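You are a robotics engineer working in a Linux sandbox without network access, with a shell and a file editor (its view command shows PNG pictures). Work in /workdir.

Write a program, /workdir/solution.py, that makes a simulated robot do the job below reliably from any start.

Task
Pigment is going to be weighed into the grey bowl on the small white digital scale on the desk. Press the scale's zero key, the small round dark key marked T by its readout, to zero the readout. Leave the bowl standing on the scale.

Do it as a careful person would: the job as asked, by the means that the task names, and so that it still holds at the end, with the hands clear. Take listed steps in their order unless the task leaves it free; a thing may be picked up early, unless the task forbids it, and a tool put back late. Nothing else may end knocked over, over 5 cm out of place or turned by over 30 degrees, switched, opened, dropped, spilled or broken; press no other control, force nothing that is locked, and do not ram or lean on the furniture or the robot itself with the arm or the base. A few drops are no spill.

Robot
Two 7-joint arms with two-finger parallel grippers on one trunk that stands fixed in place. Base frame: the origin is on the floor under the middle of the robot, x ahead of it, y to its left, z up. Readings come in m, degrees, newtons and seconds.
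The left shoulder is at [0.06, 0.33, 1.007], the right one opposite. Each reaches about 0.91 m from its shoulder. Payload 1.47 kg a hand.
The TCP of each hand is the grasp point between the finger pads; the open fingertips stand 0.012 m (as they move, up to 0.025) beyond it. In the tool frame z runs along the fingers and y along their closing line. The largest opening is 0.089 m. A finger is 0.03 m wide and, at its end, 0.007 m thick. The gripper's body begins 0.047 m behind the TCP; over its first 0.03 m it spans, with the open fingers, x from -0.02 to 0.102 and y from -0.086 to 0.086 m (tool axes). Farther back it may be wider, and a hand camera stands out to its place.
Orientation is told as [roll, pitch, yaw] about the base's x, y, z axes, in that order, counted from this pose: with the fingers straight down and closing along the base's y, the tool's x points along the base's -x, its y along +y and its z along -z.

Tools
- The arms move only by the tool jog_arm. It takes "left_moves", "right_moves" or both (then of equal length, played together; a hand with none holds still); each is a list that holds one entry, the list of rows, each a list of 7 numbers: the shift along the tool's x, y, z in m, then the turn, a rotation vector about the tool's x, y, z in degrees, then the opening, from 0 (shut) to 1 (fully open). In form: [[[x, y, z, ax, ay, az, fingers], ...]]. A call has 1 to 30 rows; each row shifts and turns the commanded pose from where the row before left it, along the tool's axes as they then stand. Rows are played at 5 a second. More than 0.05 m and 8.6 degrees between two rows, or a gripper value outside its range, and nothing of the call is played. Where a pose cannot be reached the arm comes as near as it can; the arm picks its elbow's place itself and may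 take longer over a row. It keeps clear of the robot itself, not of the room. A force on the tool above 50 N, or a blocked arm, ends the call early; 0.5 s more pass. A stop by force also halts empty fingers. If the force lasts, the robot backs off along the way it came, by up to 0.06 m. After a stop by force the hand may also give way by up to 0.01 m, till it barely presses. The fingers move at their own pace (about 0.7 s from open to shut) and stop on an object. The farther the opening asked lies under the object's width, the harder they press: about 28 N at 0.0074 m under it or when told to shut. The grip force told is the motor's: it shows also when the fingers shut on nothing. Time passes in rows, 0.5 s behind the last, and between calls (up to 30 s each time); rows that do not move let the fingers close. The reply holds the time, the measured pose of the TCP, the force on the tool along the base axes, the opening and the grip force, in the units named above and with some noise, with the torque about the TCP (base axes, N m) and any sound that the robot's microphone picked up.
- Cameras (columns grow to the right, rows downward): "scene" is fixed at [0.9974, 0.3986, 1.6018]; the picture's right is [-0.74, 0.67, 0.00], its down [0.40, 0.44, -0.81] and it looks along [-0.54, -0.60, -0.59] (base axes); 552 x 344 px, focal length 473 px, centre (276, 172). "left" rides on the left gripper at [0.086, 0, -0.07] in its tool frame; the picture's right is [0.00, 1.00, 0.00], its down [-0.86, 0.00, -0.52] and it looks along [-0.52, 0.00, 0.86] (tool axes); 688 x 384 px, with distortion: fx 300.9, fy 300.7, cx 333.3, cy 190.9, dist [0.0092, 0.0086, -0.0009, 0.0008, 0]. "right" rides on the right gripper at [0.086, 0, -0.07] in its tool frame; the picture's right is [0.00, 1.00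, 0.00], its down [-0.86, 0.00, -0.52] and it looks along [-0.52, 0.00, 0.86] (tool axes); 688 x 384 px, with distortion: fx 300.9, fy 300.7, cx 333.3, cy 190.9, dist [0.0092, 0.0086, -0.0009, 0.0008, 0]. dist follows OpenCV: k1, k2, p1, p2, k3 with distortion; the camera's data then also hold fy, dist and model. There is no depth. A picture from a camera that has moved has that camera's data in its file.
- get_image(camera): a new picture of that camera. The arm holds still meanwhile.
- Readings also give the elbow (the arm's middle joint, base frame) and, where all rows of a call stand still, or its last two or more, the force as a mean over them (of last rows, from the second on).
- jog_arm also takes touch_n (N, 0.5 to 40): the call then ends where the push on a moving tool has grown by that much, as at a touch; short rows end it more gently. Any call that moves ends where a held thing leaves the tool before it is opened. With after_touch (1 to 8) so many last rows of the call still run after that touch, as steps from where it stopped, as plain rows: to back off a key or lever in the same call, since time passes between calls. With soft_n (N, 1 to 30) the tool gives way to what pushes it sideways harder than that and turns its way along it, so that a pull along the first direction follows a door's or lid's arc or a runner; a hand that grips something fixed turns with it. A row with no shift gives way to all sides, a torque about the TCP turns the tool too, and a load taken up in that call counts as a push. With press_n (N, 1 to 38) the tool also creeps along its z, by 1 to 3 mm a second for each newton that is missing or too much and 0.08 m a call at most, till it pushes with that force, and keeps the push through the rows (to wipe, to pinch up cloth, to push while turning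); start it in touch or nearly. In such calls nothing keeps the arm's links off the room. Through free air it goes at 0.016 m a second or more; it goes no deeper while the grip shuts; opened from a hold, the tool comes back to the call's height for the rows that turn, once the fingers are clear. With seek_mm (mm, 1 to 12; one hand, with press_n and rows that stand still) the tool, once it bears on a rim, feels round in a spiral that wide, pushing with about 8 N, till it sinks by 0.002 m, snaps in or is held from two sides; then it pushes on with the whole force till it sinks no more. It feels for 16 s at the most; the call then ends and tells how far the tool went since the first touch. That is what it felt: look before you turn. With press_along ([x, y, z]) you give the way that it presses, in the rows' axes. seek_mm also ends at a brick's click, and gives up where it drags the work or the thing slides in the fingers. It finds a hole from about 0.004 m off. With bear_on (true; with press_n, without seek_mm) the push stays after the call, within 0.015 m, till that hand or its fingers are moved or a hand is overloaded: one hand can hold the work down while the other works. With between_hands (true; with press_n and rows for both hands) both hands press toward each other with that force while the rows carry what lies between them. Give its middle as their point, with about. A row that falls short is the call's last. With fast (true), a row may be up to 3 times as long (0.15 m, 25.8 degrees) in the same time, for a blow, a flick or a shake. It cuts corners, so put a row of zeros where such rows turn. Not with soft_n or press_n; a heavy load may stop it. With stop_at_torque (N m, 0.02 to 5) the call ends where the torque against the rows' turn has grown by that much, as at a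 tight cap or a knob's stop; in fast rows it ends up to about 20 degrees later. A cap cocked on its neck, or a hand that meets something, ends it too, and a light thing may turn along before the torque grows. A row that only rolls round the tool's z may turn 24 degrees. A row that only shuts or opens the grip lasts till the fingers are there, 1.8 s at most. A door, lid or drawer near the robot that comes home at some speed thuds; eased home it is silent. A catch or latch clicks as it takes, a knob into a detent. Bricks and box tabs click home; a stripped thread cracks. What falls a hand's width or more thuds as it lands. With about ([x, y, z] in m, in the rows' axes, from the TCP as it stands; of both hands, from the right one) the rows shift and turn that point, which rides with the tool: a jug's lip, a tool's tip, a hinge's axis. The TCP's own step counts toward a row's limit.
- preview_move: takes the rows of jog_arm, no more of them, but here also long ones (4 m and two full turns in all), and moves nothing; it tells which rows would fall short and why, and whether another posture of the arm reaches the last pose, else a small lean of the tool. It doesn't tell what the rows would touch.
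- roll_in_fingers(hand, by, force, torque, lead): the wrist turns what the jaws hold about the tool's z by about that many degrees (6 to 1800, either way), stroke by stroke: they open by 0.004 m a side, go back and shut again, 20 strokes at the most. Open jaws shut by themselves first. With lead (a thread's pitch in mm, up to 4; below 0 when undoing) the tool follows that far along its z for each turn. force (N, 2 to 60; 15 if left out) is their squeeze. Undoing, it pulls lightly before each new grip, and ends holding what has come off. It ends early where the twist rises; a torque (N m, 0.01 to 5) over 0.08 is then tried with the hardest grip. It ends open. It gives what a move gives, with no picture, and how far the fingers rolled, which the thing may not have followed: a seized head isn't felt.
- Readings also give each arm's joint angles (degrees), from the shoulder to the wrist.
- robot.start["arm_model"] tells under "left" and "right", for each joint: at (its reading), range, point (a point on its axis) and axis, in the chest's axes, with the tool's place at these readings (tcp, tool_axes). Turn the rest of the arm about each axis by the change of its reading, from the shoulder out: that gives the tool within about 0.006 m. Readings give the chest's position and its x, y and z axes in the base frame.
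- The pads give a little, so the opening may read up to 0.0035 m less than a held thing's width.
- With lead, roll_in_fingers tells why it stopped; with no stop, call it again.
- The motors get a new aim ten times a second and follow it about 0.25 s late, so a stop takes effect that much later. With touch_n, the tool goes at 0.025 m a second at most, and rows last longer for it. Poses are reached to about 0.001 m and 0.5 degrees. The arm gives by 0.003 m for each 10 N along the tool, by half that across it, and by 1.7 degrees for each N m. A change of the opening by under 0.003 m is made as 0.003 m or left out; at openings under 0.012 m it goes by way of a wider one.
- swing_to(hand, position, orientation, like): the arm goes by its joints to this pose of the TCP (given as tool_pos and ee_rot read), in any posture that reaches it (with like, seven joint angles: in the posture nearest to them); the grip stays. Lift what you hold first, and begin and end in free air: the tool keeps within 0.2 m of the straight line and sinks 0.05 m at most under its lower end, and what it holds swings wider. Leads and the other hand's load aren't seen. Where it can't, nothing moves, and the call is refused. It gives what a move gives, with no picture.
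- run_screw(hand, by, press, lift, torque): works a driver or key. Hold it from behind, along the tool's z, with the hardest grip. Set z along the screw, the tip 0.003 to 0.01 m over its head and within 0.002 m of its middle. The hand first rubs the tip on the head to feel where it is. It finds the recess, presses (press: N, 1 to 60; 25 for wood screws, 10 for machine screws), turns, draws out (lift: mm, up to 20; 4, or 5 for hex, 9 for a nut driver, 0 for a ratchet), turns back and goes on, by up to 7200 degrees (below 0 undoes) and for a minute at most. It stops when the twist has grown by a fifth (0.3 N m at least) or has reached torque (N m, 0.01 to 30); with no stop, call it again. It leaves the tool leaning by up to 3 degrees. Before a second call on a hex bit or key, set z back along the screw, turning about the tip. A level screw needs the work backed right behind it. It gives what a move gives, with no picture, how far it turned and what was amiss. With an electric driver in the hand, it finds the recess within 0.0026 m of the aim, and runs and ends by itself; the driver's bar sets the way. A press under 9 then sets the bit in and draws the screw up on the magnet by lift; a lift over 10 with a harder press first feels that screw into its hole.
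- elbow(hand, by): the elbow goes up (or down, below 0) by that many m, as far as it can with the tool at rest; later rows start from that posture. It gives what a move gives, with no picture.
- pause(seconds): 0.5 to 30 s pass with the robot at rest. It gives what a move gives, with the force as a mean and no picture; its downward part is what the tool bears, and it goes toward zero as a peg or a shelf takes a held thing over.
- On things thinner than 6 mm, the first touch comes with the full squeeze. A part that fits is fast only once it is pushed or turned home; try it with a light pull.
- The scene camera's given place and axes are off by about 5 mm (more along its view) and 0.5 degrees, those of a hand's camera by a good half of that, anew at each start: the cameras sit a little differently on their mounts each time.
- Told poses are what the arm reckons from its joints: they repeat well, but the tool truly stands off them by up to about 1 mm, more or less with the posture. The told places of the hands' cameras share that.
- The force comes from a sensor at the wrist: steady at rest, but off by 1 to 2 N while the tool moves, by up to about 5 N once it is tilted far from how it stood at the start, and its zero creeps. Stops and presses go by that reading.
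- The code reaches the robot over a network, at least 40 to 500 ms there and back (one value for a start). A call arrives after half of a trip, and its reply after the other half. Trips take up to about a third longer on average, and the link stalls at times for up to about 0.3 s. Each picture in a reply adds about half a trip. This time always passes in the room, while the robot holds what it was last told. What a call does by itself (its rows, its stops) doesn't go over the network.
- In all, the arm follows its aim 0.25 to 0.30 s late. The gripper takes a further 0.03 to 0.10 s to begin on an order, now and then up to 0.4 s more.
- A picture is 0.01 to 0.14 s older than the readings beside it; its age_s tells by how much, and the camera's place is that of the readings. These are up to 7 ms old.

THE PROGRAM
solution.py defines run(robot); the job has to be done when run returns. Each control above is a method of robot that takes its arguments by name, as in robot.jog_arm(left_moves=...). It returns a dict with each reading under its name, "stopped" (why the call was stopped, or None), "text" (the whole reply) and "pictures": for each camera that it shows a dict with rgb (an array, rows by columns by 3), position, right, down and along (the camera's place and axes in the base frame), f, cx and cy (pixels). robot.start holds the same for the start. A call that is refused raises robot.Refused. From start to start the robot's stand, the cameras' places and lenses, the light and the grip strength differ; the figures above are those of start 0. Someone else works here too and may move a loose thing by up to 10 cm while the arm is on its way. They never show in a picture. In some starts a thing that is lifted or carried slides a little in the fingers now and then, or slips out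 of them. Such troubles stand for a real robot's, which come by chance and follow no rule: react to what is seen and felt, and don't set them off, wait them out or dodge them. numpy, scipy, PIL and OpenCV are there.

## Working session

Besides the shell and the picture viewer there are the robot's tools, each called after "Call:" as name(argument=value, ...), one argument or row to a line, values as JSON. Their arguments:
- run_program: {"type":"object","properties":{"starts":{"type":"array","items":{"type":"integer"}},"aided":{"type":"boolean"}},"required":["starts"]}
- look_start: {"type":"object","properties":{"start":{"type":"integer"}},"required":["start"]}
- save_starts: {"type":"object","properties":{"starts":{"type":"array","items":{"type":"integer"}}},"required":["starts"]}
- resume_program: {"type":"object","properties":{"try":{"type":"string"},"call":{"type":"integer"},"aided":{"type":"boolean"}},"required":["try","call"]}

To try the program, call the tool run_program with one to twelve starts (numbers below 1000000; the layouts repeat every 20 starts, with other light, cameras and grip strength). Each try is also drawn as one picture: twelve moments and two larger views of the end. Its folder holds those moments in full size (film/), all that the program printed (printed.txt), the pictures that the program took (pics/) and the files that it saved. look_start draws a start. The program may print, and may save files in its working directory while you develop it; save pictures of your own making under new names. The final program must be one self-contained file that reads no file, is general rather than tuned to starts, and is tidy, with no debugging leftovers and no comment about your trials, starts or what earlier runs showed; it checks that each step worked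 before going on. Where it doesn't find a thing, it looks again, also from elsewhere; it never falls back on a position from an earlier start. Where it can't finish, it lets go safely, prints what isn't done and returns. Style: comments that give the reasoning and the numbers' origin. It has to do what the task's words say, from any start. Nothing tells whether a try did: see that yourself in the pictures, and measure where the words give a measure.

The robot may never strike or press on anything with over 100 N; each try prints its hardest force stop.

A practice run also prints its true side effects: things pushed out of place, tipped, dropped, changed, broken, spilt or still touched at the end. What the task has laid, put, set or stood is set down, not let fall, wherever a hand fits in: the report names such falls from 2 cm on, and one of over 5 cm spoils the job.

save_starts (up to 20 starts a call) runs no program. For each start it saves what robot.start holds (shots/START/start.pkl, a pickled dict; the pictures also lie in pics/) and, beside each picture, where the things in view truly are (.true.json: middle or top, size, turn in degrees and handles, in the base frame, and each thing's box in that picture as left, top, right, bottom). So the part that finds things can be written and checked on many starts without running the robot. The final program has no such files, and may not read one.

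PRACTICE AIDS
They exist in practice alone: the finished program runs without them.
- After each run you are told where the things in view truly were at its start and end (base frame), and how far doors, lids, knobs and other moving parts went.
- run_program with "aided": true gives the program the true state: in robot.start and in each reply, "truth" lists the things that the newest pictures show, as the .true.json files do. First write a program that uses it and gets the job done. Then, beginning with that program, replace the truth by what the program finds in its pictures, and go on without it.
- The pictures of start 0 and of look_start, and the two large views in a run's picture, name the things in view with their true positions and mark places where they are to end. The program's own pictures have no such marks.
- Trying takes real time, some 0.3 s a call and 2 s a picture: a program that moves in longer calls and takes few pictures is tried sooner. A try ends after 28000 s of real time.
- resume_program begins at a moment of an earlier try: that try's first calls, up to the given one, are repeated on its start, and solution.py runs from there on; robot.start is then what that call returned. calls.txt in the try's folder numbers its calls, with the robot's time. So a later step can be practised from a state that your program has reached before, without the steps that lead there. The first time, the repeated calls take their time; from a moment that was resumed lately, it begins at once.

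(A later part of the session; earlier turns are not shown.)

Call:
run_program(
  starts=[1,2,4,5,6,7,8,9,11,13,17,18],
  aided=true,
)

```text
start 1: the program ran to its end; ended at 24 s after 15 calls; force stops 0; side effects: none; picture: runs/004_start1/film.png
truly, at the start (base frame, m): fabric balance tare button middle [0.745, -0.074, 0.959], slid to -0.0 (shut 0.0, open 0.002); bowl middle [0.8, -0.178, 0.994], turned 180.0 degrees
truly, at the end (base frame, m): fabric balance tare button middle [0.745, -0.074, 0.959], slid to -0.0 (shut 0.0, open 0.002); bowl middle [0.8, -0.178, 0.994], turned 180.0 degrees; fabric balance middle [0.8, -0.16, 0.949], turned 180.0 degrees
truly, parts that move: fabric balance tare button slides from 0 (shut) to 2 (open) mm: -0 at the start, -0 to 1.3 on the way, -0 at the end; white mouse button slides from 0 (shut) to 2 (open) mm: -0 at the start, -0 to -0 on the way, -0 at the end
go [ 0.55 -0.18  1.28] -> [0.5502, -0.1804, 1.2798] [0.1, 50.0, -169.8] [-0.1, 0.2, 0.1] [23.8, -22.8, -3.6, 111.6, -13.3, 42.3, 15.5] None []
go [ 0.58 -0.06  1.26] -> [0.5804, -0.0596, 1.2606] [0.1, 50.0, -169.9] [-0.1, -0.1, 0.3] [22.9, -8.2, 8.4, 100.1, -22.9, 42.6, 32.1] None []
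go [0.7079 0.0036 1.081 ] -> [0.7076, 0.0038, 1.0814] [-0.2, 36.9, 169.6] [0.0, 0.2, 0.7] [28.4, 31.9, 8.3, 66.9, -35.1, 58.1, 57.5] None []
go [ 0.7056 -0.0671  1.051 ] -> [0.7056, -0.0675, 1.0513] [0.0, 37.1, 170.1] [-0.2, -0.1, 0.1] [21.5, 22.7, 7.1, 85.8, -34.7, 45.8, 56.1] None []
go [ 0.7408 -0.0733  1.0016] -> [0.742, -0.0741, 1.0012] [0.0, 37.0, 170.0] [-0.1, 0.1, 0.0] [20.7, 30.8, 5.5, 81.8, -35.9, 41.3, 56.5] None []
go [ 0.7408 -0.0733  0.9746] -> [0.7412, -0.0736, 0.9858] [0.0, 37.0, 170.0] [0.4, 0.0, 2.2] [21.0, 31.3, 4.9, 83.3, -36.9, 39.4, 58.0] stopped in row 21 (right hand): the force on the tool changed by as much as was asked; the commanded pose now lies on the row's line, as far along as the tool got []
PRESS [ 0.0004 -0.0003 -0.0008] click [0.4, 0.0, 2.2]
go [ 0.7056 -0.0671  1.051 ] -> [0.7056, -0.0673, 1.05] [0.0, 37.0, 170.1] [0.0, 0.2, 0.1] [22.1, 22.8, 6.5, 85.8, -34.4, 45.8, 56.1] None []
go [ 0.58 -0.06  1.26] -> [0.5802, -0.0602, 1.2609] [-0.3, 49.9, -170.3] [0.0, 0.0, 0.3] [21.5, -8.3, 9.5, 100.1, -22.3, 42.5, 31.9] None []

start 2: the program ran to its end; ended at 28 s after 15 calls; force stops 0; side effects: none; picture: runs/004_start2/film.png
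truly, at the start (base frame, m): fabric balance tare button middle [0.795, -0.074, 0.959], slid to -0.0 (shut 0.0, open 0.002); bowl middle [0.85, -0.178, 0.994], turned 180.0 degrees
truly, at the end (base frame, m): fabric balance tare button middle [0.795, -0.074, 0.959], slid to -0.0 (shut 0.0, open 0.002); bowl middle [0.85, -0.178, 0.994], turned 180.0 degrees; fabric balance middle [0.85, -0.16, 0.949], turned 180.0 degrees
truly, parts that move: fabric balance tare button slides from 0 (shut) to 2 (open) mm: -0 at the start, -0 to 1.2 on the way, -0 at the end; white mouse button slides from 0 (shut) to 2 (open) mm: -0 at the start, -0 to -0 on the way, -0 at the end
go [ 0.55 -0.18  1.28] -> [0.5495, -0.1788, 1.2793] [0.0, 50.0, -170.0] [-0.3, 0.1, -0.2] [25.1, -22.9, -4.4, 111.6, -14.4, 42.6, 16.6] None []
go [ 0.58 -0.06  1.26] -> [0.5798, -0.061, 1.2607] [0.0, 50.0, -170.1] [-0.4, -0.1, -0.2] [24.4, -8.3, 7.0, 100.2, -23.3, 42.7, 32.4] None []
go [0.7579 0.0036 1.081 ] -> [0.7573, 0.0043, 1.0804] [0.2, 37.2, 170.2] [0.0, 0.3, -0.6] [29.8, 45.9, 4.7, 44.8, -31.0, 63.5, 49.8] None []
go [ 0.7556 -0.0671  1.051 ] -> [0.7564, -0.0676, 1.0514] [-0.1, 36.8, 169.8] [-0.1, -0.1, -0.5] [22.4, 33.2, 4.6, 70.2, -30.9, 49.3, 50.4] None []
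go [ 0.7908 -0.0733  1.0016] -> [0.7906, -0.0734, 1.0011] [-0.3, 37.3, 170.2] [-0.3, -0.3, -0.2] [21.2, 41.2, 3.6, 65.8, -31.2, 44.6, 49.9] None []
go [ 0.7908 -0.0733  0.9746] -> [0.7907, -0.0728, 0.988] [-0.2, 36.9, 169.8] [0.2, -0.1, 1.8] [21.5, 42.0, 3.1, 66.2, -31.5, 44.0, 51.0] stopped in row 19 (right hand): the force on the tool changed by as much as was asked; the commanded pose now lies on the row's line, as far along as the tool got []
PRESS [-0.0001  0.0005  0.0014] click [0.2, -0.1, 1.8]
go [ 0.7556 -0.0671  1.051 ] -> [0.7553, -0.0665, 1.0494] [0.5, 37.0, 170.2] [0.1, -0.3, -0.2] [23.3, 33.3, 3.6, 70.4, -30.9, 49.3, 50.6] None []
go [ 0.58 -0.06  1.26] -> [0.5798, -0.0605, 1.2606] [-0.5, 50.2, -170.2] [0.0, -0.2, -0.5] [23.0, -8.5, 8.0, 100.6, -22.4, 42.0, 31.8] None []

start 4: the program ran to its end; ended at 22 s after 15 calls; force stops 0; side effects: none; picture: runs/004_start4/film.png
truly, at the start (base frame, m): fabric balance tare button middle [0.745, -0.074, 0.959], slid to -0.0 (shut 0.0, open 0.002); bowl middle [0.8, -0.178, 0.994], turned 180.0 degrees
truly, at the end (base frame, m): fabric balance tare button middle [0.745, -0.074, 0.959], slid to -0.0 (shut 0.0, open 0.002); bowl middle [0.8, -0.178, 0.994], turned 180.0 degrees; fabric balance middle [0.8, -0.16, 0.949], turned 180.0 degrees
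truly, parts that move: fabric balance tare button slides from 0 (shut) to 2 (open) mm: -0 at the start, -0 to 0.6 on the way, -0 at the end; white mouse button slides from 0 (shut) to 2 (open) mm: -0 at the start, -0 to -0 on the way, -0 at the end; design computer power key slides from 0 (shut) to 2 (open) mm: -0 at the start, -0 to -0 on the way, -0 at the end
go [ 0.55 -0.18  1.28] -> [0.5507, -0.1802, 1.2806] [0.1, 49.8, -169.7] [-0.1, 0.1, 0.0] [25.1, -22.6, -4.5, 111.0, -13.8, 42.9, 15.8] None []
go [ 0.58 -0.06  1.26] -> [0.5799, -0.0603, 1.2607] [0.3, 50.1, -169.7] [-0.1, 0.1, 0.5] [24.3, -8.3, 7.1, 100.3, -23.4, 42.5, 32.3] None []
go [0.7079 0.0036 1.081 ] -> [0.7081, 0.004, 1.0797] [0.0, 36.8, 170.0] [0.0, 0.2, -0.4] [29.2, 32.1, 7.0, 66.8, -34.2, 57.7, 56.8] None []
go [ 0.7056 -0.0671  1.051 ] -> [0.705, -0.0672, 1.0519] [-0.1, 36.9, 169.9] [-0.1, 0.1, 0.0] [22.7, 22.7, 5.8, 85.6, -33.9, 46.0, 55.8] None []
go [ 0.7408 -0.0733  1.0016] -> [0.7413, -0.074, 1.0016] [-0.1, 37.5, 169.9] [-0.2, 0.4, 0.0] [21.8, 30.4, 4.0, 82.4, -35.7, 40.5, 56.9] None []
go [ 0.7408 -0.0733  0.9746] -> [0.7419, -0.0737, 0.9882] [0.0, 36.9, 170.0] [-0.1, 0.4, 2.6] [21.8, 31.4, 3.9, 82.8, -35.7, 39.7, 57.2] stopped in row 19 (right hand): the force on the tool changed by as much as was asked; the commanded pose now lies on the row's line, as far along as the tool got []
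PRESS [ 0.0011 -0.0004  0.0016] click [-0.1, 0.4, 2.6]
go [ 0.7056 -0.0671  1.051 ] -> [0.7049, -0.0676, 1.0502] [0.0, 36.8, 170.0] [-0.2, 0.0, 0.0] [23.0, 22.7, 5.4, 85.9, -33.6, 45.7, 55.8] None []
go [ 0.58 -0.06  1.26] -> [0.5791, -0.0598, 1.2596] [0.1, 50.3, -170.0] [-0.2, 0.6, 0.1] [22.8, -8.5, 8.4, 100.7, -23.3, 42.1, 32.6] None []

start 5: the program ran to its end; ended at 25 s after 15 calls; force stops 0; side effects: none; picture: runs/004_start5/film.png
truly, at the start (base frame, m): fabric balance tare button middle [0.795, -0.074, 0.959], slid to -0.0 (shut 0.0, open 0.002); bowl middle [0.85, -0.178, 0.994], turned 180.0 degrees
truly, at the end (base frame, m): fabric balance tare button middle [0.795, -0.074, 0.959], slid to -0.0 (shut 0.0, open 0.002); bowl middle [0.85, -0.178, 0.994], turned 180.0 degrees; fabric balance middle [0.85, -0.16, 0.949], turned 180.0 degrees
truly, parts that move: fabric balance tare button slides from 0 (shut) to 2 (open) mm: -0 at the start, -0 to 0.5 on the way, -0 at the end; white mouse button slides from 0 (shut) to 2 (open) mm: -0 at the start, -0 to -0 on the way, -0 at the end
go [ 0.55 -0.18  1.28] -> [0.5499, -0.18, 1.2799] [-0.1, 50.0, -170.2] [0.6, -0.6, 0.1] [23.6, -22.8, -3.3, 111.4, -13.3, 42.5, 15.8] None []
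go [ 0.58 -0.06  1.26] -> [0.5795, -0.0592, 1.2601] [0.7, 50.1, -169.1] [0.7, -0.4, 0.2] [22.7, -8.3, 8.6, 100.4, -23.1, 42.4, 31.9] None []
go [0.7579 0.0036 1.081 ] -> [0.7581, 0.0039, 1.083] [-0.3, 37.0, 169.9] [0.6, -0.4, -0.2] [29.0, 46.2, 6.4, 43.9, -31.8, 64.0, 49.8] None []
go [ 0.7556 -0.0671  1.051 ] -> [0.7551, -0.0669, 1.0497] [-0.1, 36.8, 169.7] [0.5, -0.7, -0.2] [21.6, 33.2, 6.0, 70.6, -32.1, 49.5, 51.3] None []
go [ 0.7908 -0.0733  1.0016] -> [0.7907, -0.0734, 1.0017] [0.3, 37.2, 170.4] [0.4, -0.6, 0.1] [20.6, 41.5, 4.8, 65.1, -32.6, 45.7, 50.4] None []
go [ 0.7908 -0.0733  0.9746] -> [0.7904, -0.0734, 0.9883] [0.1, 37.1, 170.0] [0.5, -0.4, 2.3] [20.8, 41.9, 4.4, 66.4, -32.9, 44.1, 51.6] stopped in row 20 (right hand): the force on the tool changed by as much as was asked; the commanded pose now lies on the row's line, as far along as the tool got []
PRESS [-0.0004 -0.0001  0.0017] click [0.5, -0.4, 2.3]
go [ 0.7556 -0.0671  1.051 ] -> [0.756, -0.0673, 1.0492] [-0.4, 36.8, 169.8] [0.4, -0.5, -0.1] [21.8, 33.1, 5.4, 70.7, -31.4, 49.0, 50.8] None []
go [ 0.58 -0.06  1.26] -> [0.5793, -0.0593, 1.2599] [0.5, 50.0, -169.6] [0.7, -0.6, 0.3] [21.4, -8.3, 9.9, 100.3, -22.9, 42.6, 32.1] None []

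start 6: the program ran to its end; ended at 29 s after 15 calls; force stops 0; side effects: none; picture: runs/004_start6/film.png
truly, at the start (base frame, m): fabric balance tare button middle [0.745, -0.124, 0.959], slid to -0.0 (shut 0.0, open 0.002); bowl middle [0.8, -0.228, 0.994], turned 180.0 degrees
truly, at the end (base frame, m): fabric balance tare button middle [0.745, -0.124, 0.959], slid to -0.0 (shut 0.0, open 0.002); bowl middle [0.8, -0.228, 0.994], turned 180.0 degrees; fabric balance middle [0.8, -0.21, 0.949], turned 180.0 degrees
truly, parts that move: fabric balance tare button slides from 0 (shut) to 2 (open) mm: -0 at the start, -0 to 1.5 on the way, -0 at the end; white mouse button slides from 0 (shut) to 2 (open) mm: -0 at the start, -0 to -0 on the way, -0 at the end
go [ 0.55 -0.18  1.28] -> [0.5499, -0.1803, 1.28] [0.2, 49.9, -169.9] [1.1, -2.6, 0.4] [24.3, -22.8, -3.8, 111.4, -13.8, 42.6, 16.0] None []
go [ 0.58 -0.06  1.26] -> [0.58, -0.0591, 1.2608] [0.1, 50.3, -170.0] [1.3, -2.8, 0.7] [23.3, -8.3, 8.1, 100.3, -23.4, 42.3, 32.6] None []
go [ 0.7079 -0.0464  1.081 ] -> [0.7065, -0.0451, 1.0812] [-0.2, 36.6, 170.4] [1.0, -1.9, 0.2] [24.4, 24.9, 6.7, 77.8, -32.3, 51.8, 53.8] None []
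go [ 0.7056 -0.1171  1.051 ] -> [0.7053, -0.1163, 1.0503] [-0.4, 37.0, 169.8] [0.8, -1.7, 0.1] [18.4, 18.1, 4.9, 93.0, -31.9, 40.7, 51.9] None []
go [ 0.7408 -0.1233  1.0016] -> [0.7418, -0.1249, 1.0026] [0.0, 37.2, 169.8] [1.2, -1.8, 0.2] [17.7, 26.2, 3.1, 89.0, -33.6, 36.3, 52.7] None []
go [ 0.7408 -0.1233  0.9746] -> [0.7408, -0.1254, 0.9869] [0.2, 36.8, 169.9] [1.5, -1.6, 2.2] [18.0, 27.1, 2.6, 90.0, -34.3, 34.9, 53.7] stopped in row 22 (right hand): the force on the tool changed by as much as was asked; the commanded pose now lies on the row's line, as far along as the tool got []
PRESS [-0.     -0.0021  0.0003] click [1.5, -1.6, 2.2]
go [ 0.7056 -0.1171  1.051 ] -> [0.706, -0.1163, 1.0491] [0.0, 37.0, 169.9] [0.9, -1.7, 0.3] [19.0, 18.5, 4.3, 92.6, -32.0, 41.1, 52.0] None []
go [ 0.58 -0.06  1.26] -> [0.5788, -0.0596, 1.2587] [0.1, 50.2, -169.7] [1.3, -2.8, 0.3] [22.1, -8.7, 9.1, 100.9, -22.8, 41.9, 32.0] None []

start 7: the program ran to its end; ended at 24 s after 15 calls; force stops 0; side effects: none; picture: runs/004_start7/film.png
truly, at the start (base frame, m): fabric balance tare button middle [0.745, -0.074, 0.959], slid to -0.0 (shut 0.0, open 0.002); bowl middle [0.8, -0.178, 0.994], turned 180.0 degrees
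truly, at the end (base frame, m): fabric balance tare button middle [0.745, -0.074, 0.959], slid to -0.0 (shut 0.0, open 0.002); bowl middle [0.8, -0.178, 0.994], turned 180.0 degrees; fabric balance middle [0.8, -0.16, 0.949], turned 180.0 degrees
truly, parts that move: fabric balance tare button slides from 0 (shut) to 2 (open) mm: -0 at the start, -0 to 1.4 on the way, -0 at the end; white mouse button slides from 0 (shut) to 2 (open) mm: -0 at the start, -0 to -0 on the way, -0 at the end; design computer power key slides from 0 (shut) to 2 (open) mm: -0 at the start, -0 to -0 on the way, -0 at the end
go [ 0.55 -0.18  1.28] -> [0.5503, -0.1801, 1.2805] [-0.2, 50.0, -170.1] [0.6, -1.0, -1.2] [24.5, -22.8, -4.0, 111.3, -13.7, 42.5, 16.0] None []
go [ 0.58 -0.06  1.26] -> [0.5798, -0.0603, 1.26] [-0.1, 50.0, -170.2] [1.1, -0.8, -0.9] [23.6, -8.3, 7.7, 100.4, -23.0, 42.5, 32.4] None []
go [0.7079 0.0036 1.081 ] -> [0.7071, 0.0035, 1.0796] [0.6, 37.1, 170.5] [0.9, -0.4, -1.0] [29.0, 31.8, 7.4, 67.4, -35.1, 57.7, 57.0] None []
go [ 0.7056 -0.0671  1.051 ] -> [0.7062, -0.0668, 1.0514] [-0.1, 36.9, 170.0] [0.6, 0.3, -0.4] [22.1, 22.9, 6.5, 85.4, -34.1, 46.0, 55.8] None []
go [ 0.7408 -0.0733  1.0016] -> [0.742, -0.0732, 1.0019] [0.0, 36.9, 170.0] [0.7, -0.5, -0.8] [21.3, 30.8, 4.9, 81.5, -35.3, 41.5, 56.2] None []
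go [ 0.7408 -0.0733  0.9746] -> [0.7417, -0.0739, 0.9875] [-0.1, 37.0, 169.9] [1.2, -0.5, 1.3] [21.5, 31.3, 4.2, 83.1, -36.3, 39.4, 57.7] stopped in row 19 (right hand): the force on the tool changed by as much as was asked; the commanded pose now lies on the row's line, as far along as the tool got []
PRESS [ 0.0009 -0.0006  0.0009] click [1.2, -0.5, 1.3]
go [ 0.7056 -0.0671  1.051 ] -> [0.705, -0.0668, 1.0504] [-0.1, 37.0, 169.9] [0.9, -0.3, -0.8] [22.7, 22.7, 5.8, 85.9, -34.1, 45.7, 56.1] None []
go [ 0.58 -0.06  1.26] -> [0.5797, -0.059, 1.2582] [0.3, 50.0, -169.7] [1.0, -1.0, -1.8] [22.4, -8.3, 8.9, 100.6, -23.0, 42.2, 32.2] None []

start 8: the program ran to its end; ended at 25 s after 15 calls; force stops 0; side effects: none; picture: runs/004_start8/film.png
truly, at the start (base frame, m): bowl middle [0.85, -0.178, 0.994], turned 180.0 degrees
truly, at the end (base frame, m): fabric balance tare button middle [0.795, -0.074, 0.959], slid to -0.0 (shut 0.0, open 0.002); bowl middle [0.85, -0.178, 0.994], turned 180.0 degrees; fabric balance middle [0.85, -0.16, 0.949], turned 180.0 degrees
truly, parts that move: fabric balance tare button slides from 0 (shut) to 2 (open) mm: -0 at the start, -0 to 0.5 on the way, -0 at the end; white mouse button slides from 0 (shut) to 2 (open) mm: -0 at the start, -0 to -0 on the way, -0 at the end
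go [ 0.55 -0.18  1.28] -> [0.5497, -0.18, 1.2796] [-0.1, 50.0, -170.0] [-0.4, -0.3, -1.0] [24.7, -22.9, -4.2, 111.6, -13.8, 42.4, 16.1] None []
go [ 0.58 -0.06  1.26] -> [0.5808, -0.0596, 1.2601] [-0.1, 50.0, -170.1] [-0.3, -0.3, -1.0] [23.9, -8.1, 7.4, 100.0, -23.1, 42.6, 32.4] None []
go [0.7579 0.0036 1.081 ] -> [0.758, 0.0023, 1.0819] [0.2, 37.2, 170.0] [-0.7, -0.1, -0.5] [29.5, 45.9, 5.2, 44.5, -31.4, 63.7, 49.8] None []
go [ 0.7556 -0.0671  1.051 ] -> [0.7559, -0.0665, 1.0501] [0.2, 36.9, 169.9] [-0.3, -0.2, -0.6] [22.4, 33.4, 4.9, 70.0, -31.5, 49.7, 50.9] None []
go [ 0.7908 -0.0733  1.0016] -> [0.7904, -0.0726, 1.0019] [0.0, 36.9, 170.0] [-0.3, -0.2, -0.7] [21.1, 41.6, 4.1, 64.7, -31.5, 45.9, 50.1] None []
go [ 0.7908 -0.0733  0.9746] -> [0.7901, -0.072, 0.9885] [0.0, 36.9, 170.0] [-0.2, -0.3, 1.8] [21.3, 41.9, 3.6, 66.3, -32.0, 44.1, 51.1] stopped in row 19 (right hand): the force on the tool changed by as much as was asked; the commanded pose now lies on the row's line, as far along as the tool got []
PRESS [-0.0007  0.0013  0.0019] click [-0.2, -0.3, 1.8]
go [ 0.7556 -0.0671  1.051 ] -> [0.7559, -0.0678, 1.0499] [-0.2, 37.1, 170.1] [-0.8, 0.0, -0.2] [22.4, 32.8, 4.4, 71.3, -31.0, 48.4, 50.5] None []
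go [ 0.58 -0.06  1.26] -> [0.5796, -0.0601, 1.2598] [0.6, 50.0, -169.6] [-0.6, -0.2, -0.7] [22.3, -8.3, 9.0, 100.3, -23.1, 42.7, 32.2] None []

start 9: the program ran to its end; ended at 24 s after 15 calls; force stops 0; side effects: none; picture: runs/004_start9/film.png
truly, at the start (base frame, m): fabric balance tare button middle [0.745, -0.124, 0.959], slid to -0.0 (shut 0.0, open 0.002); bowl middle [0.8, -0.228, 0.994], turned 180.0 degrees
truly, at the end (base frame, m): fabric balance tare button middle [0.745, -0.124, 0.959], slid to -0.0 (shut 0.0, open 0.002); bowl middle [0.8, -0.228, 0.994], turned 180.0 degrees; fabric balance middle [0.8, -0.21, 0.949], turned 180.0 degrees
truly, parts that move: fabric balance tare button slides from 0 (shut) to 2 (open) mm: -0 at the start, -0 to 1.2 on the way, -0 at the end; white mouse button slides from 0 (shut) to 2 (open) mm: -0 at the start, -0 to -0 on the way, -0 at the end
go [ 0.55 -0.18  1.28] -> [0.55, -0.1796, 1.2792] [0.0, 49.9, -169.9] [0.4, 0.2, 0.4] [23.5, -22.8, -3.3, 111.5, -13.0, 42.4, 15.4] None []
go [ 0.58 -0.06  1.26] -> [0.5805, -0.0597, 1.2604] [0.3, 50.4, -170.2] [0.0, 0.4, 0.3] [22.3, -8.3, 9.1, 100.3, -23.8, 42.3, 33.1] None []
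go [ 0.7079 -0.0464  1.081 ] -> [0.7069, -0.0456, 1.0801] [0.1, 36.8, 170.5] [0.4, 0.1, 0.2] [23.8, 25.0, 7.6, 77.8, -33.3, 52.0, 54.4] None []
go [ 0.7056 -0.1171  1.051 ] -> [0.7049, -0.1179, 1.0515] [0.1, 36.9, 170.1] [0.1, 0.1, 0.4] [17.5, 18.1, 5.9, 92.7, -32.3, 41.5, 51.8] None []
go [ 0.7408 -0.1233  1.0016] -> [0.7412, -0.123, 1.0017] [-0.3, 37.2, 169.7] [0.2, 0.0, 0.3] [17.0, 26.3, 4.2, 89.0, -34.1, 36.2, 53.1] None []
go [ 0.7408 -0.1233  0.9746] -> [0.7411, -0.1222, 0.9872] [0.0, 37.0, 170.0] [0.9, -0.1, 2.6] [17.4, 27.2, 3.6, 89.7, -35.0, 35.1, 54.2] stopped in row 20 (right hand): the force on the tool changed by as much as was asked; the commanded pose now lies on the row's line, as far along as the tool got []
PRESS [0.0003 0.0011 0.0006] click [0.9, -0.1, 2.6]
go [ 0.7056 -0.1171  1.051 ] -> [0.7053, -0.1169, 1.0494] [0.1, 36.8, 170.1] [0.2, -0.1, -0.4] [18.1, 18.3, 5.4, 92.6, -32.2, 41.4, 51.9] None []
go [ 0.58 -0.06  1.26] -> [0.5795, -0.0602, 1.2601] [0.1, 50.3, -170.1] [0.2, 0.1, 0.1] [20.9, -8.6, 10.2, 100.7, -23.1, 42.1, 32.6] None []

start 11: the program ran to its end; ended at 29 s after 15 calls; force stops 0; side effects: none; picture: runs/004_start11/film.png
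truly, at the start (base frame, m): fabric balance tare button middle [0.795, -0.074, 0.959], slid to -0.0 (shut 0.0, open 0.002); bowl middle [0.85, -0.178, 0.994], turned 180.0 degrees
truly, at the end (base frame, m): fabric balance tare button middle [0.795, -0.074, 0.959], slid to -0.0 (shut 0.0, open 0.002); bowl middle [0.85, -0.178, 0.994], turned 180.0 degrees; fabric balance middle [0.85, -0.16, 0.949], turned 180.0 degrees
truly, parts that move: fabric balance tare button slides from 0 (shut) to 2 (open) mm: -0 at the start, -0 to 1.5 on the way, -0 at the end; white mouse button slides from 0 (shut) to 2 (open) mm: -0 at the start, -0 to -0 on the way, -0 at the end
go [ 0.55 -0.18  1.28] -> [0.5508, -0.1803, 1.279] [-0.1, 50.0, -170.0] [0.0, -0.1, 0.5] [24.2, -22.8, -3.9, 111.6, -13.6, 42.2, 15.9] None []
go [ 0.58 -0.06  1.26] -> [0.58, -0.0594, 1.2597] [0.0, 50.0, -170.1] [-0.5, 0.1, 1.1] [23.3, -8.2, 8.0, 100.3, -23.1, 42.5, 32.4] None []
go [0.7579 0.0036 1.081 ] -> [0.7573, 0.0033, 1.0825] [0.1, 37.1, 170.0] [0.1, 0.0, 0.1] [29.3, 46.1, 5.7, 44.1, -31.6, 64.0, 49.8] None []
go [ 0.7556 -0.0671  1.051 ] -> [0.7565, -0.0679, 1.0493] [0.1, 37.0, 170.0] [0.0, 0.3, 0.3] [21.8, 33.2, 5.4, 70.6, -31.9, 49.1, 50.9] None []
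go [ 0.7908 -0.0733  1.0016] -> [0.7907, -0.0732, 1.0016] [0.1, 37.0, 170.0] [0.3, -0.1, 0.1] [21.0, 41.7, 4.4, 64.7, -32.0, 45.9, 50.3] None []
go [ 0.7908 -0.0733  0.9746] -> [0.7903, -0.0724, 0.9875] [0.1, 37.1, 170.0] [0.4, 0.0, 2.3] [21.2, 41.9, 3.8, 66.4, -32.6, 44.0, 51.5] stopped in row 19 (right hand): the force on the tool changed by as much as was asked; the commanded pose now lies on the row's line, as far along as the tool got []
PRESS [-0.0005  0.0009  0.0009] click [0.4, 0.0, 2.3]
go [ 0.7556 -0.0671  1.051 ] -> [0.7565, -0.0671, 1.0488] [-0.2, 36.9, 169.9] [0.1, -0.2, 0.3] [22.2, 33.2, 4.9, 70.6, -31.1, 48.9, 50.6] None []
go [ 0.58 -0.06  1.26] -> [0.5798, -0.0604, 1.2618] [0.2, 49.9, -169.6] [-0.2, -0.1, 0.4] [21.6, -8.4, 9.5, 100.0, -22.2, 42.6, 31.4] None []

start 13: the program ran to its end; ended at 24 s after 15 calls; force stops 0; side effects: none; picture: runs/004_start13/film.png
truly, at the start (base frame, m): fabric balance tare button middle [0.745, -0.074, 0.959], slid to -0.0 (shut 0.0, open 0.002); bowl middle [0.8, -0.178, 0.994], turned 180.0 degrees
truly, at the end (base frame, m): fabric balance tare button middle [0.745, -0.074, 0.959], slid to -0.0 (shut 0.0, open 0.002); bowl middle [0.8, -0.178, 0.994], turned 180.0 degrees; fabric balance middle [0.8, -0.16, 0.949], turned 180.0 degrees
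truly, parts that move: fabric balance tare button slides from 0 (shut) to 2 (open) mm: -0 at the start, -0 to 1.4 on the way, -0 at the end; white mouse button slides from 0 (shut) to 2 (open) mm: -0 at the start, -0 to -0 on the way, -0 at the end
go [ 0.55 -0.18  1.28] -> [0.5499, -0.1802, 1.2798] [-0.1, 50.0, -170.2] [0.4, -0.8, -0.4] [26.1, -22.9, -5.2, 111.4, -14.7, 42.6, 16.7] None []
go [ 0.58 -0.06  1.26] -> [0.5799, -0.0596, 1.2596] [-0.1, 50.0, -170.1] [0.5, -0.7, -0.4] [25.3, -8.2, 6.2, 100.3, -23.5, 42.6, 32.7] None []
go [0.7079 0.0036 1.081 ] -> [0.7075, 0.0032, 1.0829] [0.1, 36.7, 170.2] [0.4, -0.4, -0.4] [29.8, 31.8, 5.9, 66.6, -33.3, 57.9, 56.0] None []
go [ 0.7056 -0.0671  1.051 ] -> [0.7051, -0.0666, 1.051] [-0.3, 37.1, 170.0] [0.6, -0.6, -0.3] [23.6, 22.5, 4.6, 86.1, -33.4, 45.2, 55.7] None []
go [ 0.7408 -0.0733  1.0016] -> [0.7409, -0.0732, 1.0012] [0.2, 37.3, 170.2] [0.4, -0.5, 0.0] [22.7, 30.5, 3.0, 82.3, -34.9, 40.6, 56.3] None []
go [ 0.7408 -0.0733  0.9746] -> [0.7411, -0.0735, 0.9867] [-0.2, 37.0, 169.5] [0.6, -0.5, 1.8] [22.9, 31.3, 2.5, 83.2, -35.2, 39.2, 57.6] stopped in row 20 (right hand): the force on the tool changed by as much as was asked; the commanded pose now lies on the row's line, as far along as the tool got []
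PRESS [ 0.0003 -0.0002  0.0001] click [0.6, -0.5, 1.8]
go [ 0.7056 -0.0671  1.051 ] -> [0.7049, -0.0672, 1.0489] [0.3, 36.9, 170.4] [0.7, -0.5, -0.2] [24.0, 22.7, 4.1, 86.1, -33.2, 45.5, 55.3] None []
go [ 0.58 -0.06  1.26] -> [0.5805, -0.0594, 1.2608] [0.4, 49.8, -169.8] [0.6, -0.8, -0.7] [24.0, -7.9, 7.5, 99.6, -23.4, 43.2, 32.4] None []

start 17: the program ran to its end; ended at 24 s after 15 calls; force stops 0; side effects: none; picture: runs/004_start17/film.png
truly, at the start (base frame, m): fabric balance tare button middle [0.795, -0.074, 0.959], slid to -0.0 (shut 0.0, open 0.002); bowl middle [0.85, -0.178, 0.994], turned 180.0 degrees
truly, at the end (base frame, m): fabric balance tare button middle [0.795, -0.074, 0.959], slid to -0.0 (shut 0.0, open 0.002); bowl middle [0.85, -0.178, 0.994], turned 180.0 degrees; fabric balance middle [0.85, -0.16, 0.949], turned 180.0 degrees
truly, parts that move: fabric balance tare button slides from 0 (shut) to 2 (open) mm: -0 at the start, -0 to 0.5 on the way, -0 at the end; white mouse button slides from 0 (shut) to 2 (open) mm: -0 at the start, -0 to -0 on the way, -0 at the end; design computer power key slides from 0 (shut) to 2 (open) mm: -0 at the start, -0 to -0 on the way, -0 at the end
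go [ 0.55 -0.18  1.28] -> [0.5506, -0.1799, 1.28] [-0.2, 49.8, -170.2] [-0.3, 0.1, -0.4] [25.6, -22.7, -4.9, 111.2, -14.2, 42.8, 16.4] None []
go [ 0.58 -0.06  1.26] -> [0.5795, -0.0605, 1.2593] [0.0, 50.0, -170.0] [0.3, 0.2, 0.5] [24.8, -8.4, 6.6, 100.5, -23.4, 42.4, 32.5] None []
go [0.7579 0.0036 1.081 ] -> [0.7581, 0.0027, 1.0846] [0.0, 37.3, 170.1] [0.1, -0.3, 1.5] [29.7, 45.9, 4.5, 44.2, -30.6, 63.6, 49.3] None []
go [ 0.7556 -0.0671  1.051 ] -> [0.7554, -0.0657, 1.0479] [0.2, 36.9, 170.1] [-0.1, 0.2, 0.1] [22.8, 33.3, 4.2, 70.6, -31.1, 49.0, 50.7] None []
go [ 0.7908 -0.0733  1.0016] -> [0.7906, -0.0729, 1.0011] [0.3, 36.8, 170.1] [0.2, -0.1, -0.2] [21.7, 41.8, 3.3, 64.4, -30.9, 46.1, 49.7] None []
go [ 0.7908 -0.0733  0.9746] -> [0.7906, -0.0732, 0.9884] [-0.4, 36.9, 169.7] [0.4, 0.2, 2.5] [21.5, 41.8, 3.0, 66.5, -31.2, 43.7, 50.8] stopped in row 19 (right hand): the force on the tool changed by as much as was asked; the commanded pose now lies on the row's line, as far along as the tool got []
PRESS [-0.0002  0.0001  0.0018] click [0.4, 0.2, 2.5]
go [ 0.7556 -0.0671  1.051 ] -> [0.7567, -0.0667, 1.0488] [0.2, 37.0, 170.2] [0.1, 0.2, 0.1] [23.2, 33.3, 3.6, 70.5, -30.6, 48.9, 50.3] None []
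go [ 0.58 -0.06  1.26] -> [0.5787, -0.0603, 1.2593] [0.0, 50.0, -169.8] [0.3, 0.1, 0.4] [23.5, -8.5, 7.8, 100.6, -22.9, 42.4, 32.1] None []

start 18: the program ran to its end; ended at 29 s after 15 calls; force stops 0; side effects: none; picture: runs/004_start18/film.png
truly, at the start (base frame, m): fabric balance tare button middle [0.745, -0.074, 0.959], slid to -0.0 (shut 0.0, open 0.002); bowl middle [0.8, -0.178, 0.994], turned 180.0 degrees
truly, at the end (base frame, m): fabric balance tare button middle [0.745, -0.074, 0.959], slid to -0.0 (shut 0.0, open 0.002); bowl middle [0.8, -0.178, 0.994], turned 180.0 degrees; fabric balance middle [0.8, -0.16, 0.949], turned 180.0 degrees
truly, parts that move: fabric balance tare button slides from 0 (shut) to 2 (open) mm: -0 at the start, -0 to 1.4 on the way, -0 at the end; white mouse button slides from 0 (shut) to 2 (open) mm: -0 at the start, -0 to -0 on the way, -0 at the end
go [ 0.55 -0.18  1.28] -> [0.5504, -0.1805, 1.2801] [-0.1, 50.3, -170.1] [0.4, 0.3, 0.1] [22.8, -22.9, -2.8, 111.8, -12.8, 41.8, 15.4] None []
go [ 0.58 -0.06  1.26] -> [0.58, -0.0601, 1.2601] [-0.1, 50.1, -170.1] [0.5, 0.3, 0.0] [21.7, -8.4, 9.4, 100.4, -22.7, 42.3, 32.1] None []
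go [0.7079 0.0036 1.081 ] -> [0.7067, 0.0037, 1.0789] [0.3, 36.9, 170.3] [0.4, 0.6, -0.6] [27.8, 31.7, 9.1, 67.5, -35.8, 57.8, 57.4] None []
go [ 0.7056 -0.0671  1.051 ] -> [0.7057, -0.0673, 1.0519] [-0.1, 36.8, 169.9] [0.6, 0.1, 0.0] [20.8, 22.9, 8.1, 85.4, -34.8, 46.3, 56.2] None []
go [ 0.7408 -0.0733  1.0016] -> [0.7417, -0.0729, 1.0031] [-0.1, 36.8, 169.9] [0.5, 0.6, 0.2] [20.1, 30.8, 6.4, 81.4, -36.1, 41.9, 56.6] None []
go [ 0.7408 -0.0733  0.9746] -> [0.7415, -0.0726, 0.9875] [-0.1, 37.4, 169.9] [0.9, 0.0, 1.9] [20.7, 31.3, 5.4, 83.2, -37.8, 39.4, 58.8] stopped in row 20 (right hand): the force on the tool changed by as much as was asked; the commanded pose now lies on the row's line, as far along as the tool got []
PRESS [0.0007 0.0007 0.0009] click [0.9, 0.0, 1.9]
go [ 0.7056 -0.0671  1.051 ] -> [0.7054, -0.0669, 1.0499] [-0.3, 36.9, 169.8] [0.4, 0.4, -0.1] [21.4, 22.8, 7.3, 85.9, -34.6, 45.7, 56.4] None []
go [ 0.58 -0.06  1.26] -> [0.5795, -0.0604, 1.2606] [0.5, 50.0, -169.5] [0.6, 0.7, 0.2] [20.8, -8.4, 10.3, 100.3, -22.4, 42.5, 31.5] None []
```

```bash
cd /workdir; cp solution.py dev/aided.py; python3 -c "
import cv2,glob,numpy as np,pickle
rows=[]
for d in sorted(glob.glob('runs/004_*')):
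    key,pics=pickle.load(open(d+'/data.pkl','rb'))
    row=[]
    for p,_ in pics:
        v=key-p['position'];z=v@p['along'];u=p['cx']+p['f']*(v@p['right'])/z;w=p['cy']+p['fy']*(v@p['down'])/z
        s=300/z*0.075
        M=np.array([[s/65,0,u-s*1.0+s*0.3],[0,s/65,w-s*1.45]])
        row.append(cv2.warpAffine(p['rgb'][:,:,::-1].copy(),M,(130,130),flags=cv2.WARP_INVERSE_MAP|cv2.INTER_CUBIC))
    rows.append(np.hstack(row))
cv2.imwrite('dev/m.png',np.hstack([np.vstack(rows[:6]),np.vstack(rows[6:])]))"
```

```text
(no output)
```

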